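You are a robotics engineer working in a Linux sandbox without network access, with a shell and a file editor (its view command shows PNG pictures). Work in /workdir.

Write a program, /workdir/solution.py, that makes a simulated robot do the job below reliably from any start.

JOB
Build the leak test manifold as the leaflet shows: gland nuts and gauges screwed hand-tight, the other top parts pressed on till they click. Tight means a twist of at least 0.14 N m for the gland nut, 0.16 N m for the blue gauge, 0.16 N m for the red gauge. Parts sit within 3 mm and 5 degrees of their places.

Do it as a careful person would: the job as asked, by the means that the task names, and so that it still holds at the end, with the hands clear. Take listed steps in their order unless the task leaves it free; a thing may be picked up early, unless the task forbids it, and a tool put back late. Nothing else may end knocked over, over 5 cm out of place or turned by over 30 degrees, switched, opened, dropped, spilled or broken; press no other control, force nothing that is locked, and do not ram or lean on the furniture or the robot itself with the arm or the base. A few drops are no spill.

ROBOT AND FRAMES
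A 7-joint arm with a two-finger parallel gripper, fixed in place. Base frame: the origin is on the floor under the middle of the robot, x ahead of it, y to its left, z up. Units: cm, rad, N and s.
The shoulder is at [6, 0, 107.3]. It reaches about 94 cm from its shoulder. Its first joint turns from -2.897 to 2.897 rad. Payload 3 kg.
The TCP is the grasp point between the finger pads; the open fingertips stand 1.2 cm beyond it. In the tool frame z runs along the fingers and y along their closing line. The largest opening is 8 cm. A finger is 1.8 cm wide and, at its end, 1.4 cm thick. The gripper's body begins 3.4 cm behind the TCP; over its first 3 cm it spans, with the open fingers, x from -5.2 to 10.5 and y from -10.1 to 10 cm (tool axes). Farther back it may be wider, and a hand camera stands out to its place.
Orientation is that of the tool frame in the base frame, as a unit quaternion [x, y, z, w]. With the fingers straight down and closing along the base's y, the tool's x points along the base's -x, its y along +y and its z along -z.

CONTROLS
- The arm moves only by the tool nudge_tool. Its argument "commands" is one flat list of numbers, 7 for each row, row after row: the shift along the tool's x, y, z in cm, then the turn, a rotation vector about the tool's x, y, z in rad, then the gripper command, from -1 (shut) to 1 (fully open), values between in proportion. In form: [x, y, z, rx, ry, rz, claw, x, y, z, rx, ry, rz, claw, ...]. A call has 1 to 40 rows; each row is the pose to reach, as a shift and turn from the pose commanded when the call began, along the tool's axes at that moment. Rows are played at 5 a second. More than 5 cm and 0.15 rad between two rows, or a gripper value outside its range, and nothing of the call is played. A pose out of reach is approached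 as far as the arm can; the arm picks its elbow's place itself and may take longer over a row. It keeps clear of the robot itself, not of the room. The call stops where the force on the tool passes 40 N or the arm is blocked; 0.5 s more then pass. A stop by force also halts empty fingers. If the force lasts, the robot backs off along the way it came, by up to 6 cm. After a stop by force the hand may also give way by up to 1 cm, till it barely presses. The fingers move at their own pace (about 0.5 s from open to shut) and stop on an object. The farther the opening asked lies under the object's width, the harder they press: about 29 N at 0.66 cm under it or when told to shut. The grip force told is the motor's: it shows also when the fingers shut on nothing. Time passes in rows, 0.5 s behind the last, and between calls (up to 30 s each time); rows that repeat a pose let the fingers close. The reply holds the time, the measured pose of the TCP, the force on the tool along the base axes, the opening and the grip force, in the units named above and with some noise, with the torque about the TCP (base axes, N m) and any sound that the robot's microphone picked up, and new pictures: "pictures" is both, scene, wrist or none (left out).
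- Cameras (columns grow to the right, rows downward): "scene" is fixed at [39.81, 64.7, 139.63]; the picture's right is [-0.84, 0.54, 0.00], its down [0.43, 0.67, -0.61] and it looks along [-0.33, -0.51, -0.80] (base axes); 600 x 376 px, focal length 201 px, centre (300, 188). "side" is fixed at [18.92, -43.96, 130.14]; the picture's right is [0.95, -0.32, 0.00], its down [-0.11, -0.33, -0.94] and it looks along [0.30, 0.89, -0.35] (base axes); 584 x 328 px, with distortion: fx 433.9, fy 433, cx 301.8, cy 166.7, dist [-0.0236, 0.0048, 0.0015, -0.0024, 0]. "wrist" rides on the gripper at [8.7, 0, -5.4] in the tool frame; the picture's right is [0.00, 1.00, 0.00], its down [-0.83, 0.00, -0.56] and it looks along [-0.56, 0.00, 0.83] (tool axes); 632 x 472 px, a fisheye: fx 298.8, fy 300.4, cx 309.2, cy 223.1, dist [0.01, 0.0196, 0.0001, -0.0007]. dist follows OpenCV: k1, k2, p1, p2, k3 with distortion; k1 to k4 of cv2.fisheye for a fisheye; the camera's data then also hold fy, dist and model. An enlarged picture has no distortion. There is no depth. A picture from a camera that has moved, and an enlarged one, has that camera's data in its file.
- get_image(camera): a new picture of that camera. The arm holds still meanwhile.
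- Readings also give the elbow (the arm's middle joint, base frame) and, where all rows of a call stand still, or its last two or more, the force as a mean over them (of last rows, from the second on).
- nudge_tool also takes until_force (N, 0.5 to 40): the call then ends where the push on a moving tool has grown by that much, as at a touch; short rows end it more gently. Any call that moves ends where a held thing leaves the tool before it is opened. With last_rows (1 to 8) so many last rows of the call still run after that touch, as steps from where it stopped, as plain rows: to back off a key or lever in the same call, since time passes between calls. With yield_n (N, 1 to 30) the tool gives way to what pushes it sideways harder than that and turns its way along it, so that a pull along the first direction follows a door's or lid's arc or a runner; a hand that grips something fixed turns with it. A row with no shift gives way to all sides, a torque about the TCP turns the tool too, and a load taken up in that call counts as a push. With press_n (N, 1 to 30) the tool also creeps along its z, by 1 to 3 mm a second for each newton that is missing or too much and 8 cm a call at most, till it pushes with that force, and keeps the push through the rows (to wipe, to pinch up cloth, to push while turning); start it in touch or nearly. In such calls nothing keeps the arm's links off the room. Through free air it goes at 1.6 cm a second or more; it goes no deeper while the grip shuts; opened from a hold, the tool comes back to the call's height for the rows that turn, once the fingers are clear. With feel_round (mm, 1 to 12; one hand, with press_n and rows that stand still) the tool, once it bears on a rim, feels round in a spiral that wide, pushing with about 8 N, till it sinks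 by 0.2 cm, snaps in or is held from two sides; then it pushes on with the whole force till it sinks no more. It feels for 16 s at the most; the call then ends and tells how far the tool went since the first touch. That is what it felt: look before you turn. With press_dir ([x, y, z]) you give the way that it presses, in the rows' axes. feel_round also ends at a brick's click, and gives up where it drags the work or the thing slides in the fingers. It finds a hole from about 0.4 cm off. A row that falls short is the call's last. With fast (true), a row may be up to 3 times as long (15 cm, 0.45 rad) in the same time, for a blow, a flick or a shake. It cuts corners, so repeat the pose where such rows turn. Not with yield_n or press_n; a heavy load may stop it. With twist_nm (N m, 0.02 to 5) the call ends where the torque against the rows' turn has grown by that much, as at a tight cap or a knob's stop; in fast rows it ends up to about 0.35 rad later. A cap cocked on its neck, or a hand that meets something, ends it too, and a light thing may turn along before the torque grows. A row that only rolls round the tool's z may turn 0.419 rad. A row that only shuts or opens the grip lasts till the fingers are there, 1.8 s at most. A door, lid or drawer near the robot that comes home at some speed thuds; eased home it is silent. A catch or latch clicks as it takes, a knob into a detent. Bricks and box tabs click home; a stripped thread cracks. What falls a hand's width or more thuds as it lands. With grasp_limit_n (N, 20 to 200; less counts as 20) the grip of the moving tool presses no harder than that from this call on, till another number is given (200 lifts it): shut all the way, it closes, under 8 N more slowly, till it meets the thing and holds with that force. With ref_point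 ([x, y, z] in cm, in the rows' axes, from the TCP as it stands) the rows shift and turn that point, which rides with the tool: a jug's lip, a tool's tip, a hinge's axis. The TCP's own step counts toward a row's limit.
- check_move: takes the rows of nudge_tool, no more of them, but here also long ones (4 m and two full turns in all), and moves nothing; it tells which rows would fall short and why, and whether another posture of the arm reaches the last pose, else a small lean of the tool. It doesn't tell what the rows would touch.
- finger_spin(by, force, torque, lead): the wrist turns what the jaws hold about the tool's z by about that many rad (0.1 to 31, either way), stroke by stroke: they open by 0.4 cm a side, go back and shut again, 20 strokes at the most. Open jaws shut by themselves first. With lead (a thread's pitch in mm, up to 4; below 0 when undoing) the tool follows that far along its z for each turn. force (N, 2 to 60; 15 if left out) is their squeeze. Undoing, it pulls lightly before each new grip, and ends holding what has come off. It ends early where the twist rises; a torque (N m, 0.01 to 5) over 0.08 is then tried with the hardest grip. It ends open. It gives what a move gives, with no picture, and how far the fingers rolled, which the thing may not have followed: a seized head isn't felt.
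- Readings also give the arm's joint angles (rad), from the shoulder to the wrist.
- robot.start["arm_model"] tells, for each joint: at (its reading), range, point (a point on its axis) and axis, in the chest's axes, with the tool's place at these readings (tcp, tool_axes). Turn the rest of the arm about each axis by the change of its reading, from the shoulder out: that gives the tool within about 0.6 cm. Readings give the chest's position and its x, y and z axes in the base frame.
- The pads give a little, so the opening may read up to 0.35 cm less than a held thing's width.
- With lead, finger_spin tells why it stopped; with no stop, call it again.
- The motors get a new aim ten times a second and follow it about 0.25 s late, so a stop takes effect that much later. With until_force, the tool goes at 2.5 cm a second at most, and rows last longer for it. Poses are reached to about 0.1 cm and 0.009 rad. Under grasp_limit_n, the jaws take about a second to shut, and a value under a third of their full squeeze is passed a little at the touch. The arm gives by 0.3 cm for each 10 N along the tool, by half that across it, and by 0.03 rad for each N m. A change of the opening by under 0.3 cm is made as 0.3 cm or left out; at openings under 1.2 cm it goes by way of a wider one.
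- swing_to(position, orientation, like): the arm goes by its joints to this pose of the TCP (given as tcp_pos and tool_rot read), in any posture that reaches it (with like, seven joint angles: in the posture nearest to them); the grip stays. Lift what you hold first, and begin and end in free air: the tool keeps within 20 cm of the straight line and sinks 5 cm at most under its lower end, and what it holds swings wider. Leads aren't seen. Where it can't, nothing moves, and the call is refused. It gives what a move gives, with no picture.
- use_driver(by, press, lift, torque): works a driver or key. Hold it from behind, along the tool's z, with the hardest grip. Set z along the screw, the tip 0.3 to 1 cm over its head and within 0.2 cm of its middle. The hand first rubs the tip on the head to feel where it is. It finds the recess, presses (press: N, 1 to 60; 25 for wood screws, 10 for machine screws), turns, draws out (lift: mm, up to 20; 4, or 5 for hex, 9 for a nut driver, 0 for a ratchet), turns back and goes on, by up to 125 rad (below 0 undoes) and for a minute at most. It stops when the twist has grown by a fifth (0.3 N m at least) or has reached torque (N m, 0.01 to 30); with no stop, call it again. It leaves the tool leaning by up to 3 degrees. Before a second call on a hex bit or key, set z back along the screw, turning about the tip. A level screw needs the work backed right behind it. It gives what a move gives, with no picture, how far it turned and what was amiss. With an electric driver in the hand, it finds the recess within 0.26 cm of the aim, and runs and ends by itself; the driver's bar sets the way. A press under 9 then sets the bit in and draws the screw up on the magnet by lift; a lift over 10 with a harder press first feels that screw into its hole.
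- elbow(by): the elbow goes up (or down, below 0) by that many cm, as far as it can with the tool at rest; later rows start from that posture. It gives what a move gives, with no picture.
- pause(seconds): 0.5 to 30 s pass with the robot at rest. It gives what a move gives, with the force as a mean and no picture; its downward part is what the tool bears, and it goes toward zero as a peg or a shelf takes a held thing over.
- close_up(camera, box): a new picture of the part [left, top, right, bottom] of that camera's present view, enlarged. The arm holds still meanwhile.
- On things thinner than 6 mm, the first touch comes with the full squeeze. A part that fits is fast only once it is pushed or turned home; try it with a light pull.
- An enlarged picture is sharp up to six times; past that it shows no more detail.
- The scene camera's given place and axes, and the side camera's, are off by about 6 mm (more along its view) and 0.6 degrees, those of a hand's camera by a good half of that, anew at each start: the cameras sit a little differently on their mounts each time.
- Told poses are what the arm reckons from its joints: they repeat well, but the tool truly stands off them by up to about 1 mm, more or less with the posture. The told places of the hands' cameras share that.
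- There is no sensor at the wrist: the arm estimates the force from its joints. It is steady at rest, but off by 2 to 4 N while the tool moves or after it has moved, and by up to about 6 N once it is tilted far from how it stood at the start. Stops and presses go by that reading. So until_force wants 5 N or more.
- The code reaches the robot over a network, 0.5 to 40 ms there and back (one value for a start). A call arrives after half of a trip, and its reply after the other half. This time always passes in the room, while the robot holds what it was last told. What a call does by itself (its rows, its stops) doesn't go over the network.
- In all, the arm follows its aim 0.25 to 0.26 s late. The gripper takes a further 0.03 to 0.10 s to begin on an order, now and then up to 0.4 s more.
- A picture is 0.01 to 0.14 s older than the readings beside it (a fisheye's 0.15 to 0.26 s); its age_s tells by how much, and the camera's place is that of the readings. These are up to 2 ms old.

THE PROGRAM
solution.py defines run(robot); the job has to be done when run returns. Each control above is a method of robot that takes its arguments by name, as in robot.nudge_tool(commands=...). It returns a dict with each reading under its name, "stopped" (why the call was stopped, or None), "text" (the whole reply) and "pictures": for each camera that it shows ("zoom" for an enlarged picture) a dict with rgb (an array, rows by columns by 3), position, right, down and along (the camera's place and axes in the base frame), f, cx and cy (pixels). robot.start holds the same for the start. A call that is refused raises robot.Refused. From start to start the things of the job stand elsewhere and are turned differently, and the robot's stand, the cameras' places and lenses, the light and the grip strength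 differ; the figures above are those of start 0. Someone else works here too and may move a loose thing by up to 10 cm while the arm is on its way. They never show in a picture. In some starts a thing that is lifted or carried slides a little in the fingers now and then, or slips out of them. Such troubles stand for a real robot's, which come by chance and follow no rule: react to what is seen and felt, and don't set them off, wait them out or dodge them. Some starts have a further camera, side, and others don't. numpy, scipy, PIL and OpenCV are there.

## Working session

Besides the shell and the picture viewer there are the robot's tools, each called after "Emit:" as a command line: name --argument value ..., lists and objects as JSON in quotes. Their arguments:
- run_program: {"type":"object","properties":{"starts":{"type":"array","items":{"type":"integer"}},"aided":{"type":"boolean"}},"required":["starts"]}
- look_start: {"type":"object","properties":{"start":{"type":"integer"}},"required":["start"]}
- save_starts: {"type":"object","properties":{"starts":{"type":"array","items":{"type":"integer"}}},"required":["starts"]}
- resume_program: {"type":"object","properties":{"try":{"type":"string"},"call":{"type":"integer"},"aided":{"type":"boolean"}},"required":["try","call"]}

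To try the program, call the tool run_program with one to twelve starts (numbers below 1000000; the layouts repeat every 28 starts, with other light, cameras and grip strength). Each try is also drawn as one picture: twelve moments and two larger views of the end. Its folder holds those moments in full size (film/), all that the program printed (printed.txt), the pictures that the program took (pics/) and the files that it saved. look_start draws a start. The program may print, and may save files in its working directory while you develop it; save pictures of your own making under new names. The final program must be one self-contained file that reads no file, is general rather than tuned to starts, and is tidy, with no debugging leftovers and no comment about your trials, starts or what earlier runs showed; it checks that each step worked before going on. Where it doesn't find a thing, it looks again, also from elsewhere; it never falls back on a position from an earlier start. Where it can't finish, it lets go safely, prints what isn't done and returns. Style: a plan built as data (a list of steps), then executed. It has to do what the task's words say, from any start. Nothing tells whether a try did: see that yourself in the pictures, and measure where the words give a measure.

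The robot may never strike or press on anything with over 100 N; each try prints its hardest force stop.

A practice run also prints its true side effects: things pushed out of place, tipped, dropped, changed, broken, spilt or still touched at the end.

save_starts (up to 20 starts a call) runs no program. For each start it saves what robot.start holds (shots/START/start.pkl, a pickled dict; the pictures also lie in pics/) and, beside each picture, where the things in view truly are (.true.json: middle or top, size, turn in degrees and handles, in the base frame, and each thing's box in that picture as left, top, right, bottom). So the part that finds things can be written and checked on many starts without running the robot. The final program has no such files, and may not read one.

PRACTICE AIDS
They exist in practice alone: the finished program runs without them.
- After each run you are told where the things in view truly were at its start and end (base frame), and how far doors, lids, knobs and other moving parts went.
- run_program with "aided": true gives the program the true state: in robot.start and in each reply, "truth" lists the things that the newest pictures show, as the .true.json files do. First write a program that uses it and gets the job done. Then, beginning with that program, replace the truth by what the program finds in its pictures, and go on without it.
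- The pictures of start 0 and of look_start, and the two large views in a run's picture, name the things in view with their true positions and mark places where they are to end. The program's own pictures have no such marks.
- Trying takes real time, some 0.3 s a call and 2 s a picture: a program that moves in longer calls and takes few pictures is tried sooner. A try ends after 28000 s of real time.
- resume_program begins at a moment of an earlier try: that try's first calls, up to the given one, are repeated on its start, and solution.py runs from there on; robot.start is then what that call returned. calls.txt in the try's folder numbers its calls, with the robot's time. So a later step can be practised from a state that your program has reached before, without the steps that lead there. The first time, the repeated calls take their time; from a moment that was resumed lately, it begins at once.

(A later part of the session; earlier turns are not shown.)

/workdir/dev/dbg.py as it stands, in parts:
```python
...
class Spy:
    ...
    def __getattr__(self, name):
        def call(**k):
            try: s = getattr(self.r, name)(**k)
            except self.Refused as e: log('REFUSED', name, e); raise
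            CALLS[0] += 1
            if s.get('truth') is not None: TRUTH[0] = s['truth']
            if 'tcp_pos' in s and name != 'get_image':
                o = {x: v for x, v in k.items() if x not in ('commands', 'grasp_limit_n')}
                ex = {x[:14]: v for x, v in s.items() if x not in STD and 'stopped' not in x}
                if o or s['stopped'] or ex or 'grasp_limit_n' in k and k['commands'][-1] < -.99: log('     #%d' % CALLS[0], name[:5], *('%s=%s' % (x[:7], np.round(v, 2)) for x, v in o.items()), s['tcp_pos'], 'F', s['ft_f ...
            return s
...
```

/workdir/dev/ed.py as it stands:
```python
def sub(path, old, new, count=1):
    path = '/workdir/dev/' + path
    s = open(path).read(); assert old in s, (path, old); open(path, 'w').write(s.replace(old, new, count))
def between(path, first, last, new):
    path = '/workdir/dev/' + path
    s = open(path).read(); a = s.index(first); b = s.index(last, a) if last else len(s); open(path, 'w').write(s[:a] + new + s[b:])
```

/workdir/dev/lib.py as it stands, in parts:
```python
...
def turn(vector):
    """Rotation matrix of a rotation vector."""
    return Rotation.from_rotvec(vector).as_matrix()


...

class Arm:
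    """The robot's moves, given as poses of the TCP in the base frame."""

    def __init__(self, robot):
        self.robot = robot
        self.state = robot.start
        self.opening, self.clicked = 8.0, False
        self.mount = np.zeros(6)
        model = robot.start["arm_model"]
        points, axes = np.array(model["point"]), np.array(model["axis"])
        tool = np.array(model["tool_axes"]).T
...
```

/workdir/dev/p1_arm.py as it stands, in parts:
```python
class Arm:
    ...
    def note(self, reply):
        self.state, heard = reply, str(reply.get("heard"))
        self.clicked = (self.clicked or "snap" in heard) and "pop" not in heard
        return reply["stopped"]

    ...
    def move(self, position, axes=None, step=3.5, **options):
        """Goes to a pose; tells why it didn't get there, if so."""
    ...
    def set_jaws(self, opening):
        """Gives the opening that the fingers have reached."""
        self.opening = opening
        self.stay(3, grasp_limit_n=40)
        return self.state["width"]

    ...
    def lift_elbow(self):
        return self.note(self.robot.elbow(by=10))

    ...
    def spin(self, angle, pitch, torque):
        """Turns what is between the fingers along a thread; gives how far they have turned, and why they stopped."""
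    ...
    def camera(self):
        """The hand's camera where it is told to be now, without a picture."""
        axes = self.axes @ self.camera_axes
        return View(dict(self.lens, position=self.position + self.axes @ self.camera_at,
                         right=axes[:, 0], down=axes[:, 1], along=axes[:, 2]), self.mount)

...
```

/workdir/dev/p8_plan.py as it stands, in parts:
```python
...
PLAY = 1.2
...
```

Emit:
resume_program --try "035_start2025" --call 427

```text
start 2025: the program ran to its end; ended at 1196 s after 12 calls; force stops 0; side effects: none; picture: runs/039_start2025/film.png
truly, at the start (base frame, cm): valve seat middle [8.1, 50.1, 84.8], turned 81.0 degrees; valve spindle middle [-2.5, 62.5, 85.9], turned -25.0 degrees; valve seat middle [0.2, 53.4, 84.8], turned -29.0 degrees; valve spindle middle [25.3, 31.8, 85.9], turned -76.0 degrees; valve seat middle [16.6, 48.2, 84.8], turned -44.0 degrees; valve spindle middle [19.6, 51.8, 85.9], turned 88.0 degrees; gauze strainer middle [-7.9, 63.4, 85.3], turned 13.0 degrees; gland nut middle [4.0, 66.7, 84.9], turned -75.0 degrees; gland nut middle [21.5, 73.0, 84.9], turned 72.0 degrees; gland nut middle [-3.7, 75.9, 84.9], turned 130.0 degrees; sight ring middle [-4.4, 68.0, 84.9], turned -41.0 degrees; safety vent middle [26.3, 70.0, 84.9], turned 160.0 degrees; blue gauge middle [34.9, 55.6, 86.4], turned -52.0 degrees; red gauge middle [44.5, 44.5, 86.6], turned 46.0 degrees; blue coupler middle [3.7, 75.3, 85.4], turned 66.0 degrees; red coupler middle [3.7, 58.6, 85.5], turned -79.0 degrees
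truly, at the end (base frame, cm): valve spindle middle [11.1, 69.1, 89.7], turned -23.0 degrees; valve spindle middle [23.9, 56.4, 89.7], turned -76.0 degrees; valve spindle middle [17.5, 62.7, 89.7], turned 88.0 degrees; gland nut middle [17.5, 62.7, 89.3], turned -96.0 degrees; gland nut middle [23.8, 56.4, 89.3], turned 70.0 degrees; gland nut middle [11.1, 69.1, 89.3], turned 135.0 degrees; sight ring middle [21.4, 66.7, 89.3], turned -58.0 degrees; safety vent middle [20.7, 59.5, 89.6], turned 99.0 degrees; blue gauge middle [17.3, 70.8, 89.9], turned -48.0 degrees; red gauge middle [25.5, 62.6, 89.9], turned -125.0 degrees; blue coupler middle [3.7, 75.3, 85.4], turned 66.0 degrees; red coupler middle [3.7, 58.6, 85.5], turned -79.0 degrees; blue handwheel middle [11.0, 53.8, 85.2], turned -124.0 degrees; yellow handwheel middle [10.3, 62.5, 85.2], turned -156.0 degrees; red handwheel middle [20.5, 42.2, 85.2], turned -22.0 degrees; gauge rack middle [35.0, 45.6, 85.0], turned -45.0 degrees
spin None 1089.8 [25.59, 62.37, 92.55] 6.53 [2.27, 1.13, -1.36, 1.71, 1.14, 1.32, 2.1] [-6.8, 27.61, 119.3] 10.68 10
roll None 1094.2 [25.39, 62.47, 92.64] 6.53 [2.23, 0.97, -1.23, 1.72, 0.98, 1.2, 0.66] [-4.71, 26.69, 122.8]
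elbow None 1096.0 [25.38, 62.49, 92.61] 6.53 [1.61, 0.51, -0.38, 1.78, 0.23, 0.89, 1.06] [8.29, 22.2, 131.21]
elbow None 1096.8 [25.38, 62.49, 92.61] 6.53 [1.61, 0.51, -0.38, 1.78, 0.23, 0.89, 1.06] [8.2, 22.2, 131.21]
elbow None 1097.7 [25.38, 62.49, 92.6] 6.53 [1.61, 0.51, -0.38, 1.78, 0.23, 0.89, 1.06] [8.2, 22.2, 131.21]
spin None 1121.2 [25.47, 62.51, 92.76] 6.51 [0.99, 0.5, 0.31, 1.78, -0.19, 0.89, -1.54] [15.92, 19.8, 131.3] -6.0 3
elbow None 1122.1 [25.47, 62.51, 92.76] 6.51 [0.99, 0.5, 0.31, 1.78, -0.19, 0.89, -1.54] [15.92, 19.8, 131.3]
spin None 1140.9 [25.43, 62.53, 92.67] 6.51 [1.1, 0.48, 0.18, 1.78, -0.12, 0.88, 0.27] [14.51, 20.31, 131.52] 4.99 3
elbow None 1141.8 [25.43, 62.53, 92.67] 6.51 [1.1, 0.48, 0.18, 1.78, -0.12, 0.88, 0.27] [14.51, 20.31, 131.52]
spin None 1170.0 [25.44, 62.52, 92.62] 6.53 [0.83, 0.53, 0.5, 1.79, -0.33, 0.9, -0.9] [18.2, 19.09, 130.91] 4.99 4
elbow None 1171.1 [25.45, 62.52, 92.57] 6.53 [1.01, 0.49, 0.3, 1.79, -0.2, 0.87, -0.99] [15.7, 19.81, 131.4]
spin the twist at the wrist rose to the torque asked for 1195.9 [25.47, 62.49, 92.43] 6.53 [1.0, 0.49, 0.3, 1.81, -0.21, 0.84, -0.79] [15.79, 19.6, 131.5] 4.22 4
```

```bash
cd /workdir/dev && mkdir -p old9 && cp p[0-9]*.py old9/ && grep -n "PLAY" p*.py | head -20 && cat ed.py && cat p0_geometry.py | head -60
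```

```text
p8_plan.py:4:PLAY = 1.2
p8_plan.py:34:                        found.append(Grip(held, held, 2 * radius, 2 * radius + PLAY, pitch, cost))
p8_plan.py:55:        found.append(Grip(held.moved(0.0, skew * UP), held, kind.height, kind.height + PLAY + 2 * abs(skew), np.pi / 2,
p8_plan.py:120:            wide, shut = (placed(fingers(widths - less), positions[some], axes[some]) for less in (0.0, PLAY))
p8_plan.py:154:                place = self.placing(options[k].held, goals, options[k].width + PLAY, solids, axes[k, spin])
p90_hand.py:100:        self.arm.set_jaws(min(self.arm.state["width"] + PLAY, 8.0))
p90_hand.py:125:        pose = self.planner.placing(self.held, goals, self.width + PLAY, self.bench.things(), self.arm.axes, 0.3)
def sub(path, old, new, count=1):
    path = '/workdir/dev/' + path
    s = open(path).read(); assert old in s, (path, old); open(path, 'w').write(s.replace(old, new, count))
def between(path, first, last, new):
    path = '/workdir/dev/' + path
    s = open(path).read(); a = s.index(first); b = s.index(last, a) if last else len(s); open(path, 'w').write(s[:a] + new + s[b:])
"""Builds the leak test manifold as its leaflet shows.

The hand's camera finds the manifold and the loose parts. PLAN lists the steps in the leaflet's order. For each, the
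part is taken from above (after being stood up, if need be), brought into its port by feel, fastened and checked.
Lengths are in cm. On the bench, u runs along the manifold toward the rack and v across it toward the leaflet.
"""
import re
from collections import namedtuple
from contextlib import suppress
from copy import copy
from functools import cached_property, lru_cache
from itertools import chain, islice, product

import cv2
import numpy as np
from scipy.optimize import least_squares
from scipy.spatial.transform import Rotation

UP = np.array([0.0, 0.0, 1.0])
LEVEL = np.eye(3)[:2]
BENCH = 84.0
MAT = BENCH + 0.2
PLATE = MAT + 4.4
TIP = 1.2


def unit(v):
    v = np.asarray(v, float)
    return v / np.maximum(np.linalg.norm(v, axis=-1, keepdims=True), 1e-9)


def dot(a, b):
    return np.sum(a * b, axis=-1)


def turn(vector):
    """Rotation matrix of a rotation vector."""
    return Rotation.from_rotvec(vector).as_matrix()


def heading(angle):
    return np.array([np.cos(angle), np.sin(angle), 0.0])


def bearing(vector):
    return np.arctan2(vector[1], vector[0])


def wrap(angle, period=2 * np.pi):
    return (angle + period / 2) % period - period / 2


def angle_between(a, b):
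    return np.arccos(np.clip(dot(unit(a), unit(b)), -1.0, 1.0))


def swing(a, b):
    """The shortest rotation vector that takes direction a to direction b."""
    return unit(np.cross(a, b)) * angle_between(a, b)
```

```bash
cd /workdir/dev && sed -n 1,8p p8_plan.py && python - <<'EOF'
from ed import *
between('p1_arm.py','    def spin(self, angle, pitch, torque):','    def camera(self):','''    def spin(self, angle, pitch, torque):
        """Turns what is between the fingers along a thread; gives how far they have turned, and why they stopped.

        The strokes make the elbow stray, so they go in short runs, and a cramped wrist is rolled back to its middle.
        """
        turned, way = 0.0, np.sign(angle)
        for _ in range(10):
            self.lift_elbow()
            by = way * min(abs(angle) - turned, 7.0)
            stopped = self.note(self.robot.finger_spin(by=by, lead=way * pitch, torque=torque))
            self.opening, turned = self.state["width"], turned + abs(self.state["fingers rolled"])
            cramped = "no room" in (stopped or "")
            if turned > abs(angle) - 0.5 or (stopped and not cramped):
                break
            if cramped:
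                self.set_jaws(min(self.opening + PLAY, 8.0))
                self.move(self.position, self.axes @ turn(-np.copysign(1.5, self.state["joint angles"][6]) * UP))
        return turned, stopped

''')
EOF
grep -n -B2 -A2 "^PLAY" p8_plan.py
```

```text
PAD = 0.25
PLAY = 1.2
# The turns about a part's axis at which the hand may take it: when it stands, and when it lies.
SPINS = np.array([turn(UP * k * np.pi / 15) for k in range(30)])
ROLLS = np.array([turn(UP * np.radians(half + angle)) for half in (0, 180)
                  for angle in (-60, -45, -33, -23, -16, -10, -5, 0, 5, 10, 16, 23, 33, 45, 60)])
2-
3-PAD = 0.25
4:PLAY = 1.2
5-# The turns about a part's axis at which the hand may take it: when it stands, and when it lies.
6-SPINS = np.array([turn(UP * k * np.pi / 15) for k in range(30)])
```

```bash
cd /workdir/dev && python - <<'EOF'
from ed import *
sub('p8_plan.py','PLAY = 1.2\n','')
sub('p1_arm.py','\n\nclass Arm:','\n\n# How much wider than a part the fingers open round it.\nPLAY = 1.2\n\n\nclass Arm:')
sub('dbg.py',"s['tcp_pos'], 'F', s['ft_force'],","s['tcp_pos'], 'F', s['ft_force'], *(['q', np.array(s['joint angles'])] if name == 'finger_spin' else []),")
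EOF
./build.sh dev/dbg.py && head -n 75 ../solution.py | tail -n 5 && grep -n -B4 -A4 "^PLAY" lib.py
```

```text
def hand_down(yaw, lean=0.0):
    """Tool axes with the camera looking toward yaw; lean > 0 lifts the camera's side."""
    c, s = np.cos(yaw), np.sin(yaw)
151-        return Frame(self.place + [change[0], change[1], 0.0], self.yaw + change[2])
152-
153-
154-# How much wider than a part the fingers open round it.
155:PLAY = 1.2
156-
157-
158-class Arm:
159-    """The robot's moves, given as poses of the TCP in the base frame."""
```

Emit:
run_program --starts '[2025,2030,2031,2032,2033,2034,2067,2024]'

```text
start 2025: the program ran to its end; ended at 1526 s after 678 calls; force stops 0; side effects: none; picture: runs/040_start2025/film.png
truly, at the start (base frame, cm): valve seat middle [8.1, 50.1, 84.8], turned 81.0 degrees; valve spindle middle [-2.5, 62.5, 85.9], turned -25.0 degrees; valve seat middle [0.2, 53.4, 84.8], turned -29.0 degrees; valve spindle middle [25.3, 31.8, 85.9], turned -76.0 degrees; valve seat middle [16.6, 48.2, 84.8], turned -44.0 degrees; valve spindle middle [19.6, 51.8, 85.9], turned 88.0 degrees; gauze strainer middle [-7.9, 63.4, 85.3], turned 13.0 degrees; gland nut middle [4.0, 66.7, 84.9], turned -75.0 degrees; gland nut middle [21.5, 73.0, 84.9], turned 72.0 degrees; gland nut middle [-3.7, 75.9, 84.9], turned 130.0 degrees; sight ring middle [-4.4, 68.0, 84.9], turned -41.0 degrees; safety vent middle [26.3, 70.0, 84.9], turned 160.0 degrees; blue gauge middle [34.9, 55.6, 86.4], turned -52.0 degrees; red gauge middle [44.5, 44.5, 86.6], turned 46.0 degrees; blue coupler middle [3.7, 75.3, 85.4], turned 66.0 degrees; red coupler middle [3.7, 58.6, 85.5], turned -79.0 degrees
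truly, at the end (base frame, cm): valve seat middle [17.5, 62.7, 87.4], turned 82.0 degrees; valve spindle middle [17.5, 62.7, 89.7], turned -23.0 degrees; valve seat middle [11.1, 69.1, 87.4], turned -25.0 degrees; valve spindle middle [11.1, 69.1, 89.7], turned -64.0 degrees; valve seat middle [23.8, 56.4, 87.4], turned -41.0 degrees; valve spindle middle [23.9, 56.4, 89.7], turned 90.0 degrees; gauze strainer middle [21.4, 66.7, 87.9], turned 13.0 degrees; gland nut middle [17.5, 62.7, 89.3], turned -82.0 degrees; gland nut middle [23.8, 56.4, 89.3], turned 71.0 degrees; gland nut middle [11.1, 69.1, 89.3], turned 123.0 degrees; sight ring middle [21.4, 66.7, 89.3], turned -41.0 degrees; safety vent middle [20.7, 59.5, 89.6], turned -70.0 degrees; blue gauge middle [17.3, 70.8, 89.9], turned -46.0 degrees; red gauge middle [25.5, 62.6, 89.9], turned 134.0 degrees; blue coupler middle [13.5, 74.7, 90.9], turned -153.0 degrees; red coupler middle [29.4, 58.7, 90.9], turned 171.0 degrees
The manifold is built.

start 2030: the program ran to its end; ended at 1383 s after 619 calls; force stops 0; side effects: none; picture: runs/040_start2030/film.png
truly, at the start (base frame, cm): valve seat middle [43.3, -62.8, 84.8], turned -98.0 degrees; valve spindle middle [20.9, -46.2, 85.9], turned 22.0 degrees; valve seat middle [55.9, -48.6, 84.8], turned 113.0 degrees; valve spindle middle [26.4, -44.6, 85.9], turned 5.0 degrees; valve seat middle [51.1, -38.1, 84.8], turned 115.0 degrees; valve spindle middle [38.4, -44.6, 85.9], turned 66.0 degrees; gauze strainer middle [38.7, -62.7, 85.3], turned 120.0 degrees; gland nut middle [62.0, -55.5, 84.9], turned 153.0 degrees; gland nut middle [61.3, -47.1, 84.9], turned 10.0 degrees; gland nut middle [29.3, -39.9, 84.9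], turned 22.0 degrees; sight ring middle [43.8, -41.4, 84.9], turned -88.0 degrees; safety vent middle [17.8, -33.4, 84.9], turned -116.0 degrees; blue gauge middle [19.9, -39.2, 86.4], turned 88.0 degrees; red gauge middle [8.9, -66.5, 86.6], turned -4.0 degrees; blue coupler middle [57.2, -34.3, 85.4], turned 35.0 degrees; red coupler middle [65.0, -36.3, 85.5], turned 168.0 degrees
truly, at the end (base frame, cm): valve spindle middle [28.0, -51.7, 89.7], turned 24.0 degrees; valve seat middle [37.0, -51.7, 87.4], turned 114.0 degrees; valve spindle middle [37.0, -51.7, 89.7], turned 5.0 degrees; valve seat middle [46.0, -51.7, 87.4], turned 116.0 degrees; valve spindle middle [46.0, -51.7, 89.7], turned 72.0 degrees; gauze strainer middle [37.0, -57.3, 87.9], turned 120.0 degrees; gland nut middle [46.0, -51.7, 89.3], turned 158.0 degrees; gland nut middle [37.0, -51.7, 89.3], turned 13.0 degrees; gland nut middle [28.0, -51.7, 89.3], turned 12.0 degrees; sight ring middle [37.0, -57.3, 89.3], turned -89.0 degrees; safety vent middle [32.5, -51.7, 89.6], turned 133.0 degrees; blue gauge middle [42.8, -57.3, 89.9], turned 95.0 degrees; red gauge middle [31.2, -57.3, 89.9], turned 79.0 degrees; blue coupler middle [48.3, -57.3, 90.9], turned 174.0 degrees; red coupler middle [25.7, -57.3, 90.9], turned 25.0 degrees; blue handwheel middle [46.0, -51.7, 91.0], turned -40.0 degrees
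Setback: the blue gauge has slipped out
The manifold is built.

start 2031: the program ran to its end; ended at 1160 s after 519 calls; force stops 0; side effects: none; picture: runs/040_start2031/film.png
truly, at the start (base frame, cm): valve seat middle [43.8, 42.2, 84.8], turned -161.0 degrees; valve spindle middle [47.3, 41.7, 85.9], turned 11.0 degrees; valve seat middle [52.4, 23.6, 84.8], turned 22.0 degrees; valve spindle middle [56.0, 64.0, 85.9], turned 71.0 degrees; valve spindle middle [43.2, 52.8, 85.9], turned 61.0 degrees; gauze strainer middle [48.8, 71.8, 85.3], turned 121.0 degrees; gland nut middle [45.0, 58.3, 84.9], turned -146.0 degrees; gland nut middle [60.7, 65.1, 84.9], turned -164.0 degrees; gland nut middle [49.1, 64.5, 84.9], turned 137.0 degrees; sight ring middle [39.1, 54.9, 84.9], turned -178.0 degrees; safety vent middle [38.9, 38.9, 84.9], turned -160.0 degrees; blue gauge middle [51.5, 30.4, 86.4], turned 162.0 degrees; red gauge middle [44.9, 13.2, 86.4], turned 144.0 degrees; blue coupler middle [67.7, 47.0, 85.4], turned 148.0 degrees; red coupler middle [49.7, 47.1, 85.5], turned 93.0 degrees; blue handwheel middle [43.2, 32.8, 85.2], turned -54.0 degrees
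truly, at the end (base frame, cm): valve seat middle [56.7, 42.0, 87.4], turned -160.0 degrees; valve spindle middle [56.7, 42.0, 89.7], turned 9.0 degrees; valve seat middle [56.7, 51.0, 87.4], turned 33.0 degrees; valve spindle middle [56.7, 51.0, 89.7], turned 60.0 degrees; valve spindle middle [56.7, 33.0, 89.7], turned 62.0 degrees; gauze strainer middle [62.3, 42.0, 87.9], turned 145.0 degrees; gland nut middle [56.7, 51.0, 89.3], turned -151.0 degrees; gland nut middle [56.7, 42.0, 89.3], turned 149.0 degrees; gland nut middle [56.7, 33.0, 89.3], turned 138.0 degrees; sight ring middle [62.3, 42.0, 89.3], turned -180.0 degrees; safety vent middle [56.7, 37.5, 89.6], turned 11.0 degrees; blue gauge middle [62.3, 47.8, 89.9], turned 121.0 degrees; red gauge middle [44.9, 13.2, 86.4], turned 144.0 degrees; blue coupler middle [67.7, 47.0, 85.4], turned 148.0 degrees; red coupler middle [41.8, 65.5, 85.6], turned -134.0 degrees; blue handwheel middle [43.2, 32.8, 85.2], turned -54.0 degrees
Setback: the fingers have missed the sight ring
Not done, as no red gauge is to be seen: red gauge, blue coupler, red coupler, blue handwheel, yellow handwheel, red handwheel

start 2032: the program ran to its end; ended at 1487 s after 691 calls; force stops 0; side effects: none; picture: runs/040_start2032/film.png
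truly, at the start (base frame, cm): valve seat middle [60.1, 30.5, 84.8], turned -20.0 degrees; valve spindle middle [52.2, 21.6, 85.9], turned -44.0 degrees; valve seat middle [47.4, 29.0, 84.8], turned -89.0 degrees; valve spindle middle [69.1, 50.1, 85.9], turned 31.0 degrees; valve spindle middle [53.1, 32.1, 85.9], turned 165.0 degrees; gauze strainer middle [67.8, 62.6, 85.2], turned -123.0 degrees; gland nut middle [56.3, 38.2, 84.9], turned -178.0 degrees; gland nut middle [49.7, 52.8, 84.9], turned 7.0 degrees; gland nut middle [53.7, 26.6, 84.9], turned -75.0 degrees; sight ring middle [57.6, 59.6, 84.9], turned -62.0 degrees; safety vent middle [77.9, 20.1, 84.9], turned 104.0 degrees; blue gauge middle [68.5, 15.0, 86.4], turned -10.0 degrees; red gauge middle [77.3, 2.8, 86.4], turned 5.0 degrees; blue coupler middle [63.6, 55.0, 85.4], turned 4.0 degrees; red coupler middle [70.7, 55.7, 85.5], turned 138.0 degrees; blue handwheel middle [56.3, 45.9, 85.2], turned -175.0 degrees
truly, at the end (base frame, cm): valve seat middle [66.7, 41.0, 87.4], turned -18.0 degrees; valve spindle middle [66.7, 23.0, 89.7], turned -44.0 degrees; valve seat middle [66.7, 32.0, 87.4], turned -95.0 degrees; valve spindle middle [66.7, 41.0, 89.7], turned 29.0 degrees; valve spindle middle [66.7, 32.0, 89.7], turned 164.0 degrees; gauze strainer middle [72.3, 32.0, 87.9], turned -143.0 degrees; gland nut middle [66.7, 32.0, 89.3], turned -173.0 degrees; gland nut middle [66.7, 23.0, 89.3], turned 7.0 degrees; gland nut middle [66.7, 41.0, 89.3], turned -78.0 degrees; sight ring middle [72.3, 32.0, 89.3], turned -62.0 degrees; safety vent middle [66.7, 27.5, 89.6], turned 20.0 degrees; blue gauge middle [72.3, 37.8, 89.9], turned -2.0 degrees; red gauge middle [72.3, 26.2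, 89.9], turned 13.0 degrees; blue coupler middle [72.3, 43.3, 90.9], turned 161.0 degrees; red coupler middle [72.3, 20.7, 90.9], turned 131.0 degrees; blue handwheel middle [66.7, 41.0, 91.0], turned -175.0 degrees
The manifold is built.

start 2033: the program ran to its end; ended at 1502 s after 692 calls; force stops 0; side effects: none; picture: runs/040_start2033/film.png
truly, at the start (base frame, cm): valve seat middle [31.1, 44.1, 84.8], turned -129.0 degrees; valve spindle middle [54.1, 26.5, 85.9], turned 48.0 degrees; valve seat middle [69.6, 38.4, 84.8], turned 102.0 degrees; valve spindle middle [59.9, 48.7, 85.9], turned 49.0 degrees; valve seat middle [58.1, 21.6, 84.8], turned -102.0 degrees; valve spindle middle [54.0, 32.2, 85.9], turned 137.0 degrees; gauze strainer middle [42.9, 54.3, 85.3], turned 172.0 degrees; gland nut middle [57.7, 28.6, 84.9], turned 51.0 degrees; gland nut middle [40.6, 64.4, 84.9], turned 87.0 degrees; gland nut middle [47.1, 20.3, 84.9], turned 159.0 degrees; sight ring middle [40.6, 40.5, 84.9], turned 172.0 degrees; safety vent middle [41.8, 32.4, 84.9], turned -69.0 degrees; blue gauge middle [82.7, 19.3, 86.6], turned -138.0 degrees; red gauge middle [61.3, 10.4, 86.4], turned -64.0 degrees; blue coupler middle [48.8, 27.5, 85.4], turned 20.0 degrees; red coupler middle [36.5, 48.2, 85.5], turned -1.0 degrees
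truly, at the end (base frame, cm): valve spindle middle [56.4, 37.9, 89.7], turned 53.0 degrees; valve seat middle [62.8, 31.6, 87.4], turned 129.0 degrees; valve spindle middle [62.7, 31.6, 89.7], turned 50.0 degrees; valve seat middle [56.3, 38.0, 87.4], turned -105.0 degrees; valve spindle middle [50.0, 44.3, 89.7], turned 137.0 degrees; gland nut middle [56.4, 38.0, 89.3], turned 39.0 degrees; gland nut middle [50.0, 44.3, 89.3], turned 87.0 degrees; gland nut middle [62.7, 31.6, 89.3], turned 159.0 degrees; sight ring middle [60.3, 41.9, 89.3], turned 172.0 degrees; safety vent middle [59.5, 34.8, 89.6], turned 45.0 degrees; blue gauge middle [56.2, 46.0, 89.9], turned 158.0 degrees; red gauge middle [64.4, 37.8, 89.9], turned -57.0 degrees; blue coupler middle [52.3, 49.9, 90.9], turned 176.0 degrees; red coupler middle [68.3, 33.9, 90.9], turned 128.0 degrees; blue handwheel middle [50.0, 44.3, 91.0], turned 71.0 degrees; yellow handwheel middle [56.4, 38.0, 91.0], turned -117.0 degrees
The manifold is built.

start 2034: the program ran to its end; ended at 1419 s after 649 calls; force stops 0; side effects: none; picture: runs/040_start2034/film.png
truly, at the start (base frame, cm): valve seat middle [44.0, 38.9, 84.8], turned 93.0 degrees; valve spindle middle [39.8, 58.0, 85.9], turned 178.0 degrees; valve seat middle [49.5, 21.5, 84.8], turned -48.0 degrees; valve spindle middle [39.0, 8.4, 85.9], turned -117.0 degrees; valve seat middle [69.3, 26.6, 84.7], turned 106.0 degrees; valve spindle middle [47.0, 44.7, 85.9], turned 126.0 degrees; gauze strainer middle [39.4, 48.0, 85.3], turned -88.0 degrees; gland nut middle [54.4, 52.3, 84.9], turned 34.0 degrees; gland nut middle [45.7, 56.1, 84.9], turned -15.0 degrees; gland nut middle [46.3, 27.9, 84.9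], turned 56.0 degrees; sight ring middle [67.0, 47.9, 84.9], turned -82.0 degrees; safety vent middle [46.2, 14.0, 84.9], turned 107.0 degrees; blue gauge middle [66.0, 15.4, 86.4], turned -36.0 degrees; red gauge middle [54.2, 7.5, 87.1], turned -90.0 degrees; blue coupler middle [67.3, 37.6, 85.4], turned -134.0 degrees; red coupler middle [63.4, 57.2, 85.5], turned -61.0 degrees
truly, at the end (base frame, cm): valve seat middle [56.7, 32.0, 87.4], turned 93.0 degrees; valve spindle middle [56.7, 41.0, 89.7], turned -179.0 degrees; valve seat middle [56.7, 41.0, 87.4], turned -49.0 degrees; valve spindle middle [56.7, 23.0, 89.7], turned -115.0 degrees; valve spindle middle [56.7, 32.0, 89.7], turned 126.0 degrees; gauze strainer middle [62.3, 32.0, 87.9], turned -87.0 degrees; gland nut middle [56.7, 23.0, 89.3], turned 28.0 degrees; gland nut middle [56.7, 32.0, 89.3], turned -19.0 degrees; gland nut middle [56.7, 41.0, 89.3], turned 54.0 degrees; sight ring middle [62.3, 32.0, 89.3], turned -82.0 degrees; safety vent middle [56.7, 27.5, 89.6], turned -84.0 degrees; blue gauge middle [62.3, 37.8, 89.9], turned -28.0 degrees; red gauge middle [62.3, 26.2, 89.9], turned -86.0 degrees; blue coupler middle [62.3, 43.3, 90.9], turned -68.0 degrees; red coupler middle [62.3, 20.7, 90.9], turned 113.0 degrees; blue handwheel middle [56.7, 41.0, 91.0], turned -24.0 degrees
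Setback: the red gauge has slipped out
Setback: the blue coupler has slipped out
The manifold is built.

start 2067: the program ran to its end; ended at 2008 s after 914 calls; force stops 0; side effects: none; picture: runs/040_start2067/film.png
truly, at the start (base frame, cm): valve seat middle [73.1, 59.5, 84.8], turned -96.0 degrees; valve spindle middle [64.5, 37.1, 85.9], turned -127.0 degrees; valve spindle middle [53.3, 52.1, 85.9], turned 155.0 degrees; valve seat middle [64.5, 14.4, 84.8], turned -112.0 degrees; valve spindle middle [59.3, 28.4, 85.9], turned 22.0 degrees; gauze strainer middle [62.3, 47.1, 85.3], turned 163.0 degrees; gland nut middle [62.8, 58.8, 84.9], turned -22.0 degrees; gland nut middle [66.3, 29.2, 84.9], turned 120.0 degrees; gland nut middle [56.0, 7.2, 84.9], turned -146.0 degrees; sight ring middle [56.0, 34.3, 84.9], turned -97.0 degrees; safety vent middle [79.1, 2.5, 84.9], turned -49.0 degrees; blue gauge middle [74.3, 15.6, 86.4], turned -168.0 degrees; red gauge middle [84.7, 13.0, 86.2], turned 178.0 degrees; blue coupler middle [69.5, 48.7, 85.4], turned 178.0 degrees; red coupler middle [82.6, 19.9, 85.5], turned -97.0 degrees; blue handwheel middle [57.0, 58.3, 85.2], turned 102.0 degrees
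truly, at the end (base frame, cm): valve seat middle [71.7, 41.0, 87.4], turned -156.0 degrees; valve spindle middle [71.7, 32.0, 89.7], turned -126.0 degrees; valve spindle middle [71.7, 23.0, 89.7], turned 152.0 degrees; valve seat middle [71.7, 32.0, 87.4], turned -103.0 degrees; valve spindle middle [71.7, 41.0, 89.7], turned 23.0 degrees; gauze strainer middle [77.3, 32.0, 87.9], turned 163.0 degrees; gland nut middle [71.7, 41.0, 89.3], turned -53.0 degrees; gland nut middle [71.7, 23.0, 89.3], turned 114.0 degrees; gland nut middle [71.7, 32.0, 89.3], turned -151.0 degrees; sight ring middle [77.3, 32.0, 89.3], turned -97.0 degrees; safety vent middle [71.7, 27.5, 89.6], turned 89.0 degrees; blue gauge middle [77.3, 37.8, 89.9], turned 151.0 degrees; red gauge middle [77.3, 26.2, 89.9], turned -177.0 degrees; blue coupler middle [77.3, 43.3, 90.9], turned -114.0 degrees; red coupler middle [77.3, 20.7, 90.9], turned 114.0 degrees; blue handwheel middle [71.7, 41.0, 91.0], turned 102.0 degrees
Setback: no way to take the valve seat
Setback: the fingers have missed the sight ring
The manifold is built.

start 2024: the program ran to its end; ended at 1676 s after 748 calls; force stops 0; side effects: none; picture: runs/040_start2024/film.png
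truly, at the start (base frame, cm): valve seat middle [43.9, 56.5, 84.8], turned 152.0 degrees; valve spindle middle [50.9, 26.8, 85.9], turned -24.0 degrees; valve seat middle [45.8, 48.4, 84.8], turned -145.0 degrees; valve spindle middle [52.5, 8.8, 84.6], turned -33.0 degrees; valve seat middle [41.8, 67.6, 84.8], turned -43.0 degrees; valve spindle middle [66.3, 27.6, 85.9], turned 59.0 degrees; gauze strainer middle [50.9, 47.9, 85.3], turned -86.0 degrees; gland nut middle [56.8, 67.2, 84.9], turned -25.0 degrees; gland nut middle [38.1, 31.4, 84.9], turned -24.0 degrees; gland nut middle [41.3, 18.7, 84.9], turned -16.0 degrees; sight ring middle [48.2, 70.0, 84.9], turned 20.0 degrees; safety vent middle [67.7, 42.6, 84.9], turned -56.0 degrees; blue gauge middle [71.5, 19.8, 86.6], turned -91.0 degrees; red gauge middle [62.2, 22.7, 86.0], turned -169.0 degrees; blue coupler middle [36.9, 54.2, 85.4], turned -165.0 degrees; red coupler middle [48.6, 40.8, 85.5], turned -158.0 degrees
truly, at the end (base frame, cm): valve seat middle [56.7, 33.0, 87.4], turned 152.0 degrees; valve spindle middle [56.7, 51.0, 89.7], turned -23.0 degrees; valve seat middle [56.7, 51.0, 87.4], turned -144.0 degrees; valve spindle middle [56.7, 33.0, 89.7], turned 138.0 degrees; valve seat middle [56.7, 42.0, 87.4], turned -45.0 degrees; gauze strainer middle [62.3, 42.0, 87.9], turned -86.0 degrees; gland nut middle [56.7, 42.0, 89.3], turned -42.0 degrees; gland nut middle [56.7, 33.0, 89.3], turned -31.0 degrees; gland nut middle [56.7, 51.0, 89.3], turned -15.0 degrees; sight ring middle [62.3, 42.0, 89.3], turned -4.0 degrees; safety vent middle [56.7, 37.5, 89.6], turned 65.0 degrees; blue gauge middle [62.3, 47.8, 89.9], turned -97.0 degrees; red gauge middle [62.3, 36.2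, 89.9], turned 160.0 degrees; blue coupler middle [62.3, 53.3, 90.9], turned 124.0 degrees; red coupler middle [62.3, 30.7, 90.9], turned 101.0 degrees; blue handwheel middle [56.7, 51.0, 91.0], turned 159.0 degrees
Setback: the blue coupler doesn't go in
The manifold is built.
```

```bash
cd /workdir; grep -n "bearings\|red gauge\|^== " runs/040_start2031/log.txt | cut -c1-260 | head -60; echo; awk '/== 13 /{f=1} f' runs/040_start2031/log.txt | cut -c1-200 | head -60
```

```text
3:bearings [-0.18 -0.2   0.19  0.01 -0.    0.  ] [59.49 42.02 88.6 ] 4.712 25 [('valve spindle', '[ 21.7 -24.5] z84.85 tilt 96 q0.28'), ('valve spindle', '[  5.9 -24.5] z84.85 tilt 97 q0.23'), ('valve spindle', '[  5.5 -22.5] z84.85 tilt 96 q0.20'), ('valve sp
4:== 0 valve seat call 20 clock 27.4 real 130
15:== 1 valve seat call 41 clock 89.2 real 174
28:== 2 valve seat call 64 clock 129.3 real 209
39:== 3 valve spindle call 89 clock 163.3 real 236
68:== 4 valve spindle call 145 clock 265.0 real 339
80:== 5 valve spindle call 171 clock 299.0 real 367
92:== 6 gland nut call 197 clock 334.7 real 394
108:== 7 gland nut call 221 clock 451.8 real 509
132:== 8 gland nut call 264 clock 609.0 real 667
148:== 9 gauze strainer call 293 clock 730.8 real 808
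167:== 10 safety vent call 333 clock 794.7 real 866
192:== 11 sight ring call 383 clock 883.5 real 940
200:  scan [-12.8 -20.4] [('valve spindle', -1), ('red gauge', 1), ('blue coupler', 1)] []
216:== 12 blue gauge call 429 clock 946.4 real 998
232:== 13 red gauge call 459 clock 1068.1 real 1091
236:  scan [  0. -13.] 13.0 0.0 [('red gauge', 1), ('blue coupler', 1)] []
237:  scan [-0.  5.] 13.0 0.0 [('red gauge', 1), ('blue coupler', 1)] []
238:  scan [ 22. -13.] 13.0 0.0 [('red gauge', 1), ('blue coupler', 1)] []
239:  scan [22.  5.] 13.0 0.0 [('red gauge', 1), ('blue coupler', 1)] []
240:  scan [-22. -13.] 13.0 0.0 [('red gauge', 1), ('blue coupler', 1)] []
241:  scan [-22.   5.] 13.0 0.0 [('red gauge', 1), ('blue coupler', 1)] []
242:  scan [-26. -18.] 8.0 0.3 [('red gauge', 1), ('blue coupler', 1)] []
243:  scan [-13. -18.] 8.0 0.3 [('red gauge', 1), ('blue coupler', 1)] []
244:  scan [ -0. -18.] 8.0 0.3 [('red gauge', 1), ('blue coupler', 1)] []
245:  scan [ 13. -18.] 8.0 0.3 [('red gauge', 1), ('blue coupler', 1)] []
246:  scan [ 26. -18.] 8.0 0.3 [('red gauge', 1), ('blue coupler', 1)] []
247:  scan [-26.  -7.] 8.0 0.3 [('red gauge', 1), ('blue coupler', 1)] []
248:  scan [-13.  -7.] 8.0 0.3 [('red gauge', 1), ('blue coupler', 1)] []
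249:  scan [-0. -7.] 8.0 0.3 [('red gauge', 1), ('blue coupler', 1)] []
250:  scan [13. -7.] 8.0 0.3 [('red gauge', 1), ('blue coupler', 1)] []
251:  scan [26. -7.] 8.0 0.3 [('red gauge', 1), ('blue coupler', 1)] []
252:  scan [-26.   8.] 8.0 0.3 [('red gauge', 1), ('blue coupler', 1)] []
253:  scan [-13.   8.] 8.0 0.3 [('red gauge', 1), ('blue coupler', 1)] []
254:  scan [-0.  8.] 8.0 0.3 [('red gauge', 1)] []
255:  scan [13.  8.] 8.0 0.3 [('red gauge', 1)] []
256:  scan [26.  8.] 8.0 0.3 [('red gauge', 1)] []
257:  scan [ 42. -13.] 13.0 0.3 [('red gauge', 1)] []
258:  scan [42.  5.] 13.0 0.3 [('red gauge', 1)] []
259:  scan [-42. -13.] 13.0 0.3 [('red gauge', 1)] []
260:  scan [-42.   5.] 13.0 0.3 [('red gauge', 1)] []
261:  !!!! no red gauge is to be seen

== 13 red gauge call 459 clock 1068.1 real 1091
  inspect valve spindle None at [  9.6 -24.5] z84.85 tilt 97 q0.04  None
  inspect valve spindle None at [-31.6 -21.4] z84.85 tilt 96 q0.06  None
  inspect valve spindle None at [ 21.7 -24.5] z84.85 tilt 96 q0.10  None
  scan [  0. -13.] 13.0 0.0 [('red gauge', 1), ('blue coupler', 1)] []
  scan [-0.  5.] 13.0 0.0 [('red gauge', 1), ('blue coupler', 1)] []
  scan [ 22. -13.] 13.0 0.0 [('red gauge', 1), ('blue coupler', 1)] []
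  scan [22.  5.] 13.0 0.0 [('red gauge', 1), ('blue coupler', 1)] []
  scan [-22. -13.] 13.0 0.0 [('red gauge', 1), ('blue coupler', 1)] []
  scan [-22.   5.] 13.0 0.0 [('red gauge', 1), ('blue coupler', 1)] []
  scan [-26. -18.] 8.0 0.3 [('red gauge', 1), ('blue coupler', 1)] []
  scan [-13. -18.] 8.0 0.3 [('red gauge', 1), ('blue coupler', 1)] []
  scan [ -0. -18.] 8.0 0.3 [('red gauge', 1), ('blue coupler', 1)] []
  scan [ 13. -18.] 8.0 0.3 [('red gauge', 1), ('blue coupler', 1)] []
  scan [ 26. -18.] 8.0 0.3 [('red gauge', 1), ('blue coupler', 1)] []
  scan [-26.  -7.] 8.0 0.3 [('red gauge', 1), ('blue coupler', 1)] []
  scan [-13.  -7.] 8.0 0.3 [('red gauge', 1), ('blue coupler', 1)] []
  scan [-0. -7.] 8.0 0.3 [('red gauge', 1), ('blue coupler', 1)] []
  scan [13. -7.] 8.0 0.3 [('red gauge', 1), ('blue coupler', 1)] []
  scan [26. -7.] 8.0 0.3 [('red gauge', 1), ('blue coupler', 1)] []
  scan [-26.   8.] 8.0 0.3 [('red gauge', 1), ('blue coupler', 1)] []
  scan [-13.   8.] 8.0 0.3 [('red gauge', 1), ('blue coupler', 1)] []
  scan [-0.  8.] 8.0 0.3 [('red gauge', 1)] []
  scan [13.  8.] 8.0 0.3 [('red gauge', 1)] []
  scan [26.  8.] 8.0 0.3 [('red gauge', 1)] []
  scan [ 42. -13.] 13.0 0.3 [('red gauge', 1)] []
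  scan [42.  5.] 13.0 0.3 [('red gauge', 1)] []
  scan [-42. -13.] 13.0 0.3 [('red gauge', 1)] []
  scan [-42.   5.] 13.0 0.3 [('red gauge', 1)] []
  !!!! no red gauge is to be seen
     #517 nudge [53.29, 71.42, 121.98] F [0.0, -0.3, 0.1] w 6.51  {'out of reach, ': 'row 4 (row 4: the arm is stretched; short by 2.0 cm and 0.0 rad)'}
     #518 nudge [53.29, 71.14, 122.56] F [0.1, 0.1, 0.4] w 6.51  {'out of reach, ': 'row 1 (row 1: the arm is stretched; short by 0.8 cm and 0.0 rad)'}
     #519 nudge [53.25, 71.12, 122.77] F [-0.3, 0.3, -0.2] w 6.51  {'out of reach, ': 'row 1 (row 1: the arm is stretched; short by 1.6 cm and 0.0 rad)'}
end real 1172
```

```bash
cd /workdir/dev && cat p91_eye.py && cat sh.py
```

```text
STATIONS = (0.0, 22.0, -22.0)
# Where to search, as (u, v, half the width, slant): the mat from above, then closely and aslant, then round it.
SEARCHES = ([(u, v, 13.0, 0.0) for u in STATIONS for v in (-13, 5)]
            + [(u, v, 8.0, 0.3) for v in (-18, -7, 8) for u in (-26, -13, 0, 13, 26)]
            + [(u, v, 13.0, 0.3) for u in (42, -42) for v in (-13, 5)])


class Eye:
    """Takes the hand's camera to where it sees things."""

    def __init__(self, hand):
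        self.hand, self.arm, self.bench = hand, hand.arm, hand.bench
        self.used = []

    def face(self, points, distances, slant, **options):
        """Takes the camera to where it sees these points; tells whether it has got there."""
        pose = self.hand.planner.vantage(points, distances, slant, **options)
        if pose is not None:
            with suppress(Setback):
                self.hand.travel(*pose)
                return True
        return False

    def zoom(self, points, distances, slant, **options):
        """An enlarged picture of these points, if there is a place to take it from."""
        return self.arm.zoom(points) if self.face(points, distances, slant, **options) else None

    def overview(self, u):
        self.face(self.bench.area(u, -5, 14, 20), (40, 37, 44), 0.0)
        return self.arm.look()

    def find_manifold(self):
        """Goes over the manifold and gives a picture of it; where it isn't there, looks about from farther round."""
        arm, views = self.arm, [View(picture) for picture in self.arm.robot.start["pictures"].values()]
        position, axes = np.r_[arm.position[:2], BENCH + 36], arm.axes
        for sweep in (0.5, -0.5, 0.0):
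            _, place, yaw = spot_manifold(views, arm.shoulder, 95, 1.0)
            yaw += np.pi * (heading(yaw + np.pi / 2) @ (arm.shoulder - place) > 0)
            self.bench.assume(Frame([*place[:2], PLATE], yaw))
            view = self.overview(0.0)
            matches = [match_manifold(view, self.bench.manifold.moved([0, 0, flip]), 4.0) for flip in (0, np.pi)]
            fit, frame = max(matches, key=lambda match: match[0])
            if fit > 0.25:
                self.bench.assume(Frame([*frame.place[:2], PLATE], frame.yaw))
                return view
            arm.move(arm.shoulder + turn(sweep * UP) @ (position - arm.shoulder), turn(sweep * UP) @ axes)
            views = [other for other in views if other.picture.get("model") == "fisheye"] + [view, arm.look()]
        raise Failure("no manifold is to be seen")

    def get_bearings(self):
        """Finds the manifold and the fixed things, calibrates the hand's camera and looks over the parts."""
        arm, bench, overviews, tiles = self.arm, self.bench, [], []
        for u in STATIONS:
            overviews.append(self.overview(u) if overviews else self.find_manifold())
            tiles += [arm.zoom(bench.area(u, v, 14, 12)) for v in (-13, 5)]
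        yaws = bench.manifold.yaw + np.linspace(-0.5, 0.5, 5)
        details = [self.zoom(bench.manifold.at(rectangle(14, 6)), (24, 28), 0.2, yaws=yaws + k * np.pi / 2)
                   for k in range(4)]
        arm.mount, frame = calibrate([view for view in details if view] + overviews[:1], bench.manifold)
        for view in overviews + tiles:
            view.set_mount(arm.mount)
        bench.furnish(frame, overviews)
        for view in tiles:
            bench.update(view)

    def scan(self, centre, half=13.0, slant=0.0):
        area = centre + rectangle(half, half) @ self.bench.manifold.axes.T
        view = self.zoom(area, (10 + 2 * half) * np.array([1.0, 0.9, 1.2, 1.5]), slant)
        if view:
            self.bench.update(view)

    def inspect(self, guess):
        """Looks closely at a part, from ever new places, till two looks agree; gives the part if it is there."""
        for _ in range(3):
            view = self.zoom(guess.centre + rectangle(4.5, 4.5), (17, 21, 26, 33, 41), 0.4, but=guess, shun=self.used)
            found = [part for part in (self.bench.update(view) if view else [])
                     if part.kind is guess.kind and part.quality > 0.2]
            self.bench.forget(guess)
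            self.used += [view.origin] if view else []
            if not found:
                return None
            before, guess = guess, min(found, key=lambda part: np.linalg.norm(part.centre - guess.centre))
            if np.linalg.norm(guess.centre - before.centre) < 2.5 and guess.axes[:, 2] @ before.axes[:, 2] > 0.85:
                break
        return guess

    def search(self):
        """Looks about, one look a turn: first at the parts that may have been mistaken, then everywhere."""
        bench = self.bench
        for part in sorted(bench.loose, key=lambda part: part.quality):
            if part in bench.loose and (bench.lacking(part.kind) < 0 or part.quality < 0.35):
                yield self.inspect(part)
        for u, v, half, slant in SEARCHES:
            yield self.scan(bench.at(u, v), half, slant)

    def find(self, kind):
        """A loose part of this kind, as a close look has just shown it."""
        blanks = []
        for _ in chain([None], self.search()):
            while True:
                guesses = [part for part in self.bench.loose if part.kind is kind
                           and sum(np.linalg.norm(part.centre - blank) < 3.0 for blank in blanks) < 3]
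                if not guesses:
                    break
                guess = max(guesses, key=lambda part: min(part.quality, 0.35) - 0.02 * part.tilt)
                part = self.inspect(guess)
                if part:
                    return part
                blanks.append(guess.centre)
                self.scan(np.r_[guess.centre[:2], MAT])
        raise Failure(f"no {kind.name} is to be seen")

    def seek_lost(self):
        """Looks for the parts that have got away: round where they fell, then all over the manifold."""
        bench = self.bench
        for kind, place in bench.lost.items():
            looks = [(np.r_[place[:2], MAT], half) for half in (13.0, 7.0)]
            for centre, half in looks + [(bench.at(u, 0, PLATE), 6.5) for u in (0, -9, 9)]:
                if bench.lacking(kind) > 0:
                    self.scan(centre, half, 0.15)
                    for guess in [part for part in bench.loose if bench.on_plate(part) or part.quality < 0.35]:
                        if guess.kind is kind:
                            self.inspect(guess)

    def filling(self, port):
        """How filled a bore looks: warmer in colour than the plate, or with the edge of a small hole in it."""
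        frame = self.bench.manifold
        view = self.zoom(frame.at(port) + rectangle(3.5, 3.5), (17, 20, 24, 30), 0.0)
        if view is None:
            raise Setback("no place to look into the bore from")
        inner, plate = frame.at([*port[:2], -0.6]), frame.at([*port[:2], 0.0])
        within, round_it = (view.project(np.vstack([circle(centre, radius)[:, 0] for radius in radii]))
                            for centre, radii in ((inner, (0.42, 0.47, 0.52)), (plate, (1.4, 1.7, 2.0, 2.3))))
        glare = sample(view.rgb, round_it).max(-1)
        warmth = tones(view.shade - 12) @ np.float32([1, -1, 0])
        excess = np.median(sample(warmth, within)) - np.median(sample(warmth, round_it[glare <= max(244, glare.min())]))
        hole = max(edge_support(view, circle(centre, 0.31), 0.035 / view.pixel(inner))
                   for centre in ground_grid(inner, 0.12, 0.04, inner[2]).reshape(-1, 3))
        return excess + 0.12 * hole
import sys; sys.path.insert(0,'/workdir/dev')
import pickle, cv2, numpy as np
from lib import *
Frame.local = lambda self, points: (points - self.place) @ self.axes
from m import montage, draw
np.set_printoptions(precision=2, suppress=True, linewidth=200)
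def shots(run):
    d=pickle.load(open(f'/workdir/runs/{run}/shots.pkl','rb'))
    return d
def view_of(s):
    p=dict(s['pic']); p['rgb']=cv2.imdecode(p['rgb'],1); p['lens']=dict(p['lens'],rgb=np.zeros((472,632,3),np.uint8)); return View(p,s['mount'])
def plain_rich():
    src=open('/workdir/dev/dbg.py').read(); a=src.index('def rich'); b=src.index('def state_of'); g=dict(globals()); exec(src[a:b],g); return g['rich']
rich=plain_rich()
def bench_of(d,k):
    c=pickle.loads(d['ckpt'][k]); b=object.__new__(Bench); b.__dict__.update({k:rich(v) for k,v in c['bench'].items()}); return b,c
def arm_from(d,c=None):
    class R: start=d['start']
    a=Arm(R)
    if c: a.mount,a.opening,a.state=c['mount'],c['opening'],c['state']
    return a
def bench_at(s):
    b=object.__new__(Bench); b.__dict__.update({k:rich(v) for k,v in pickle.loads(s['bench']).items()}); return b
_bench_at=bench_at
def bench_at(s):
    b=_bench_at(s)
    if not hasattr(b,'top'): b.top=b.box(4.35,4.7,(39.65,29.3),BENCH)
    return b
```

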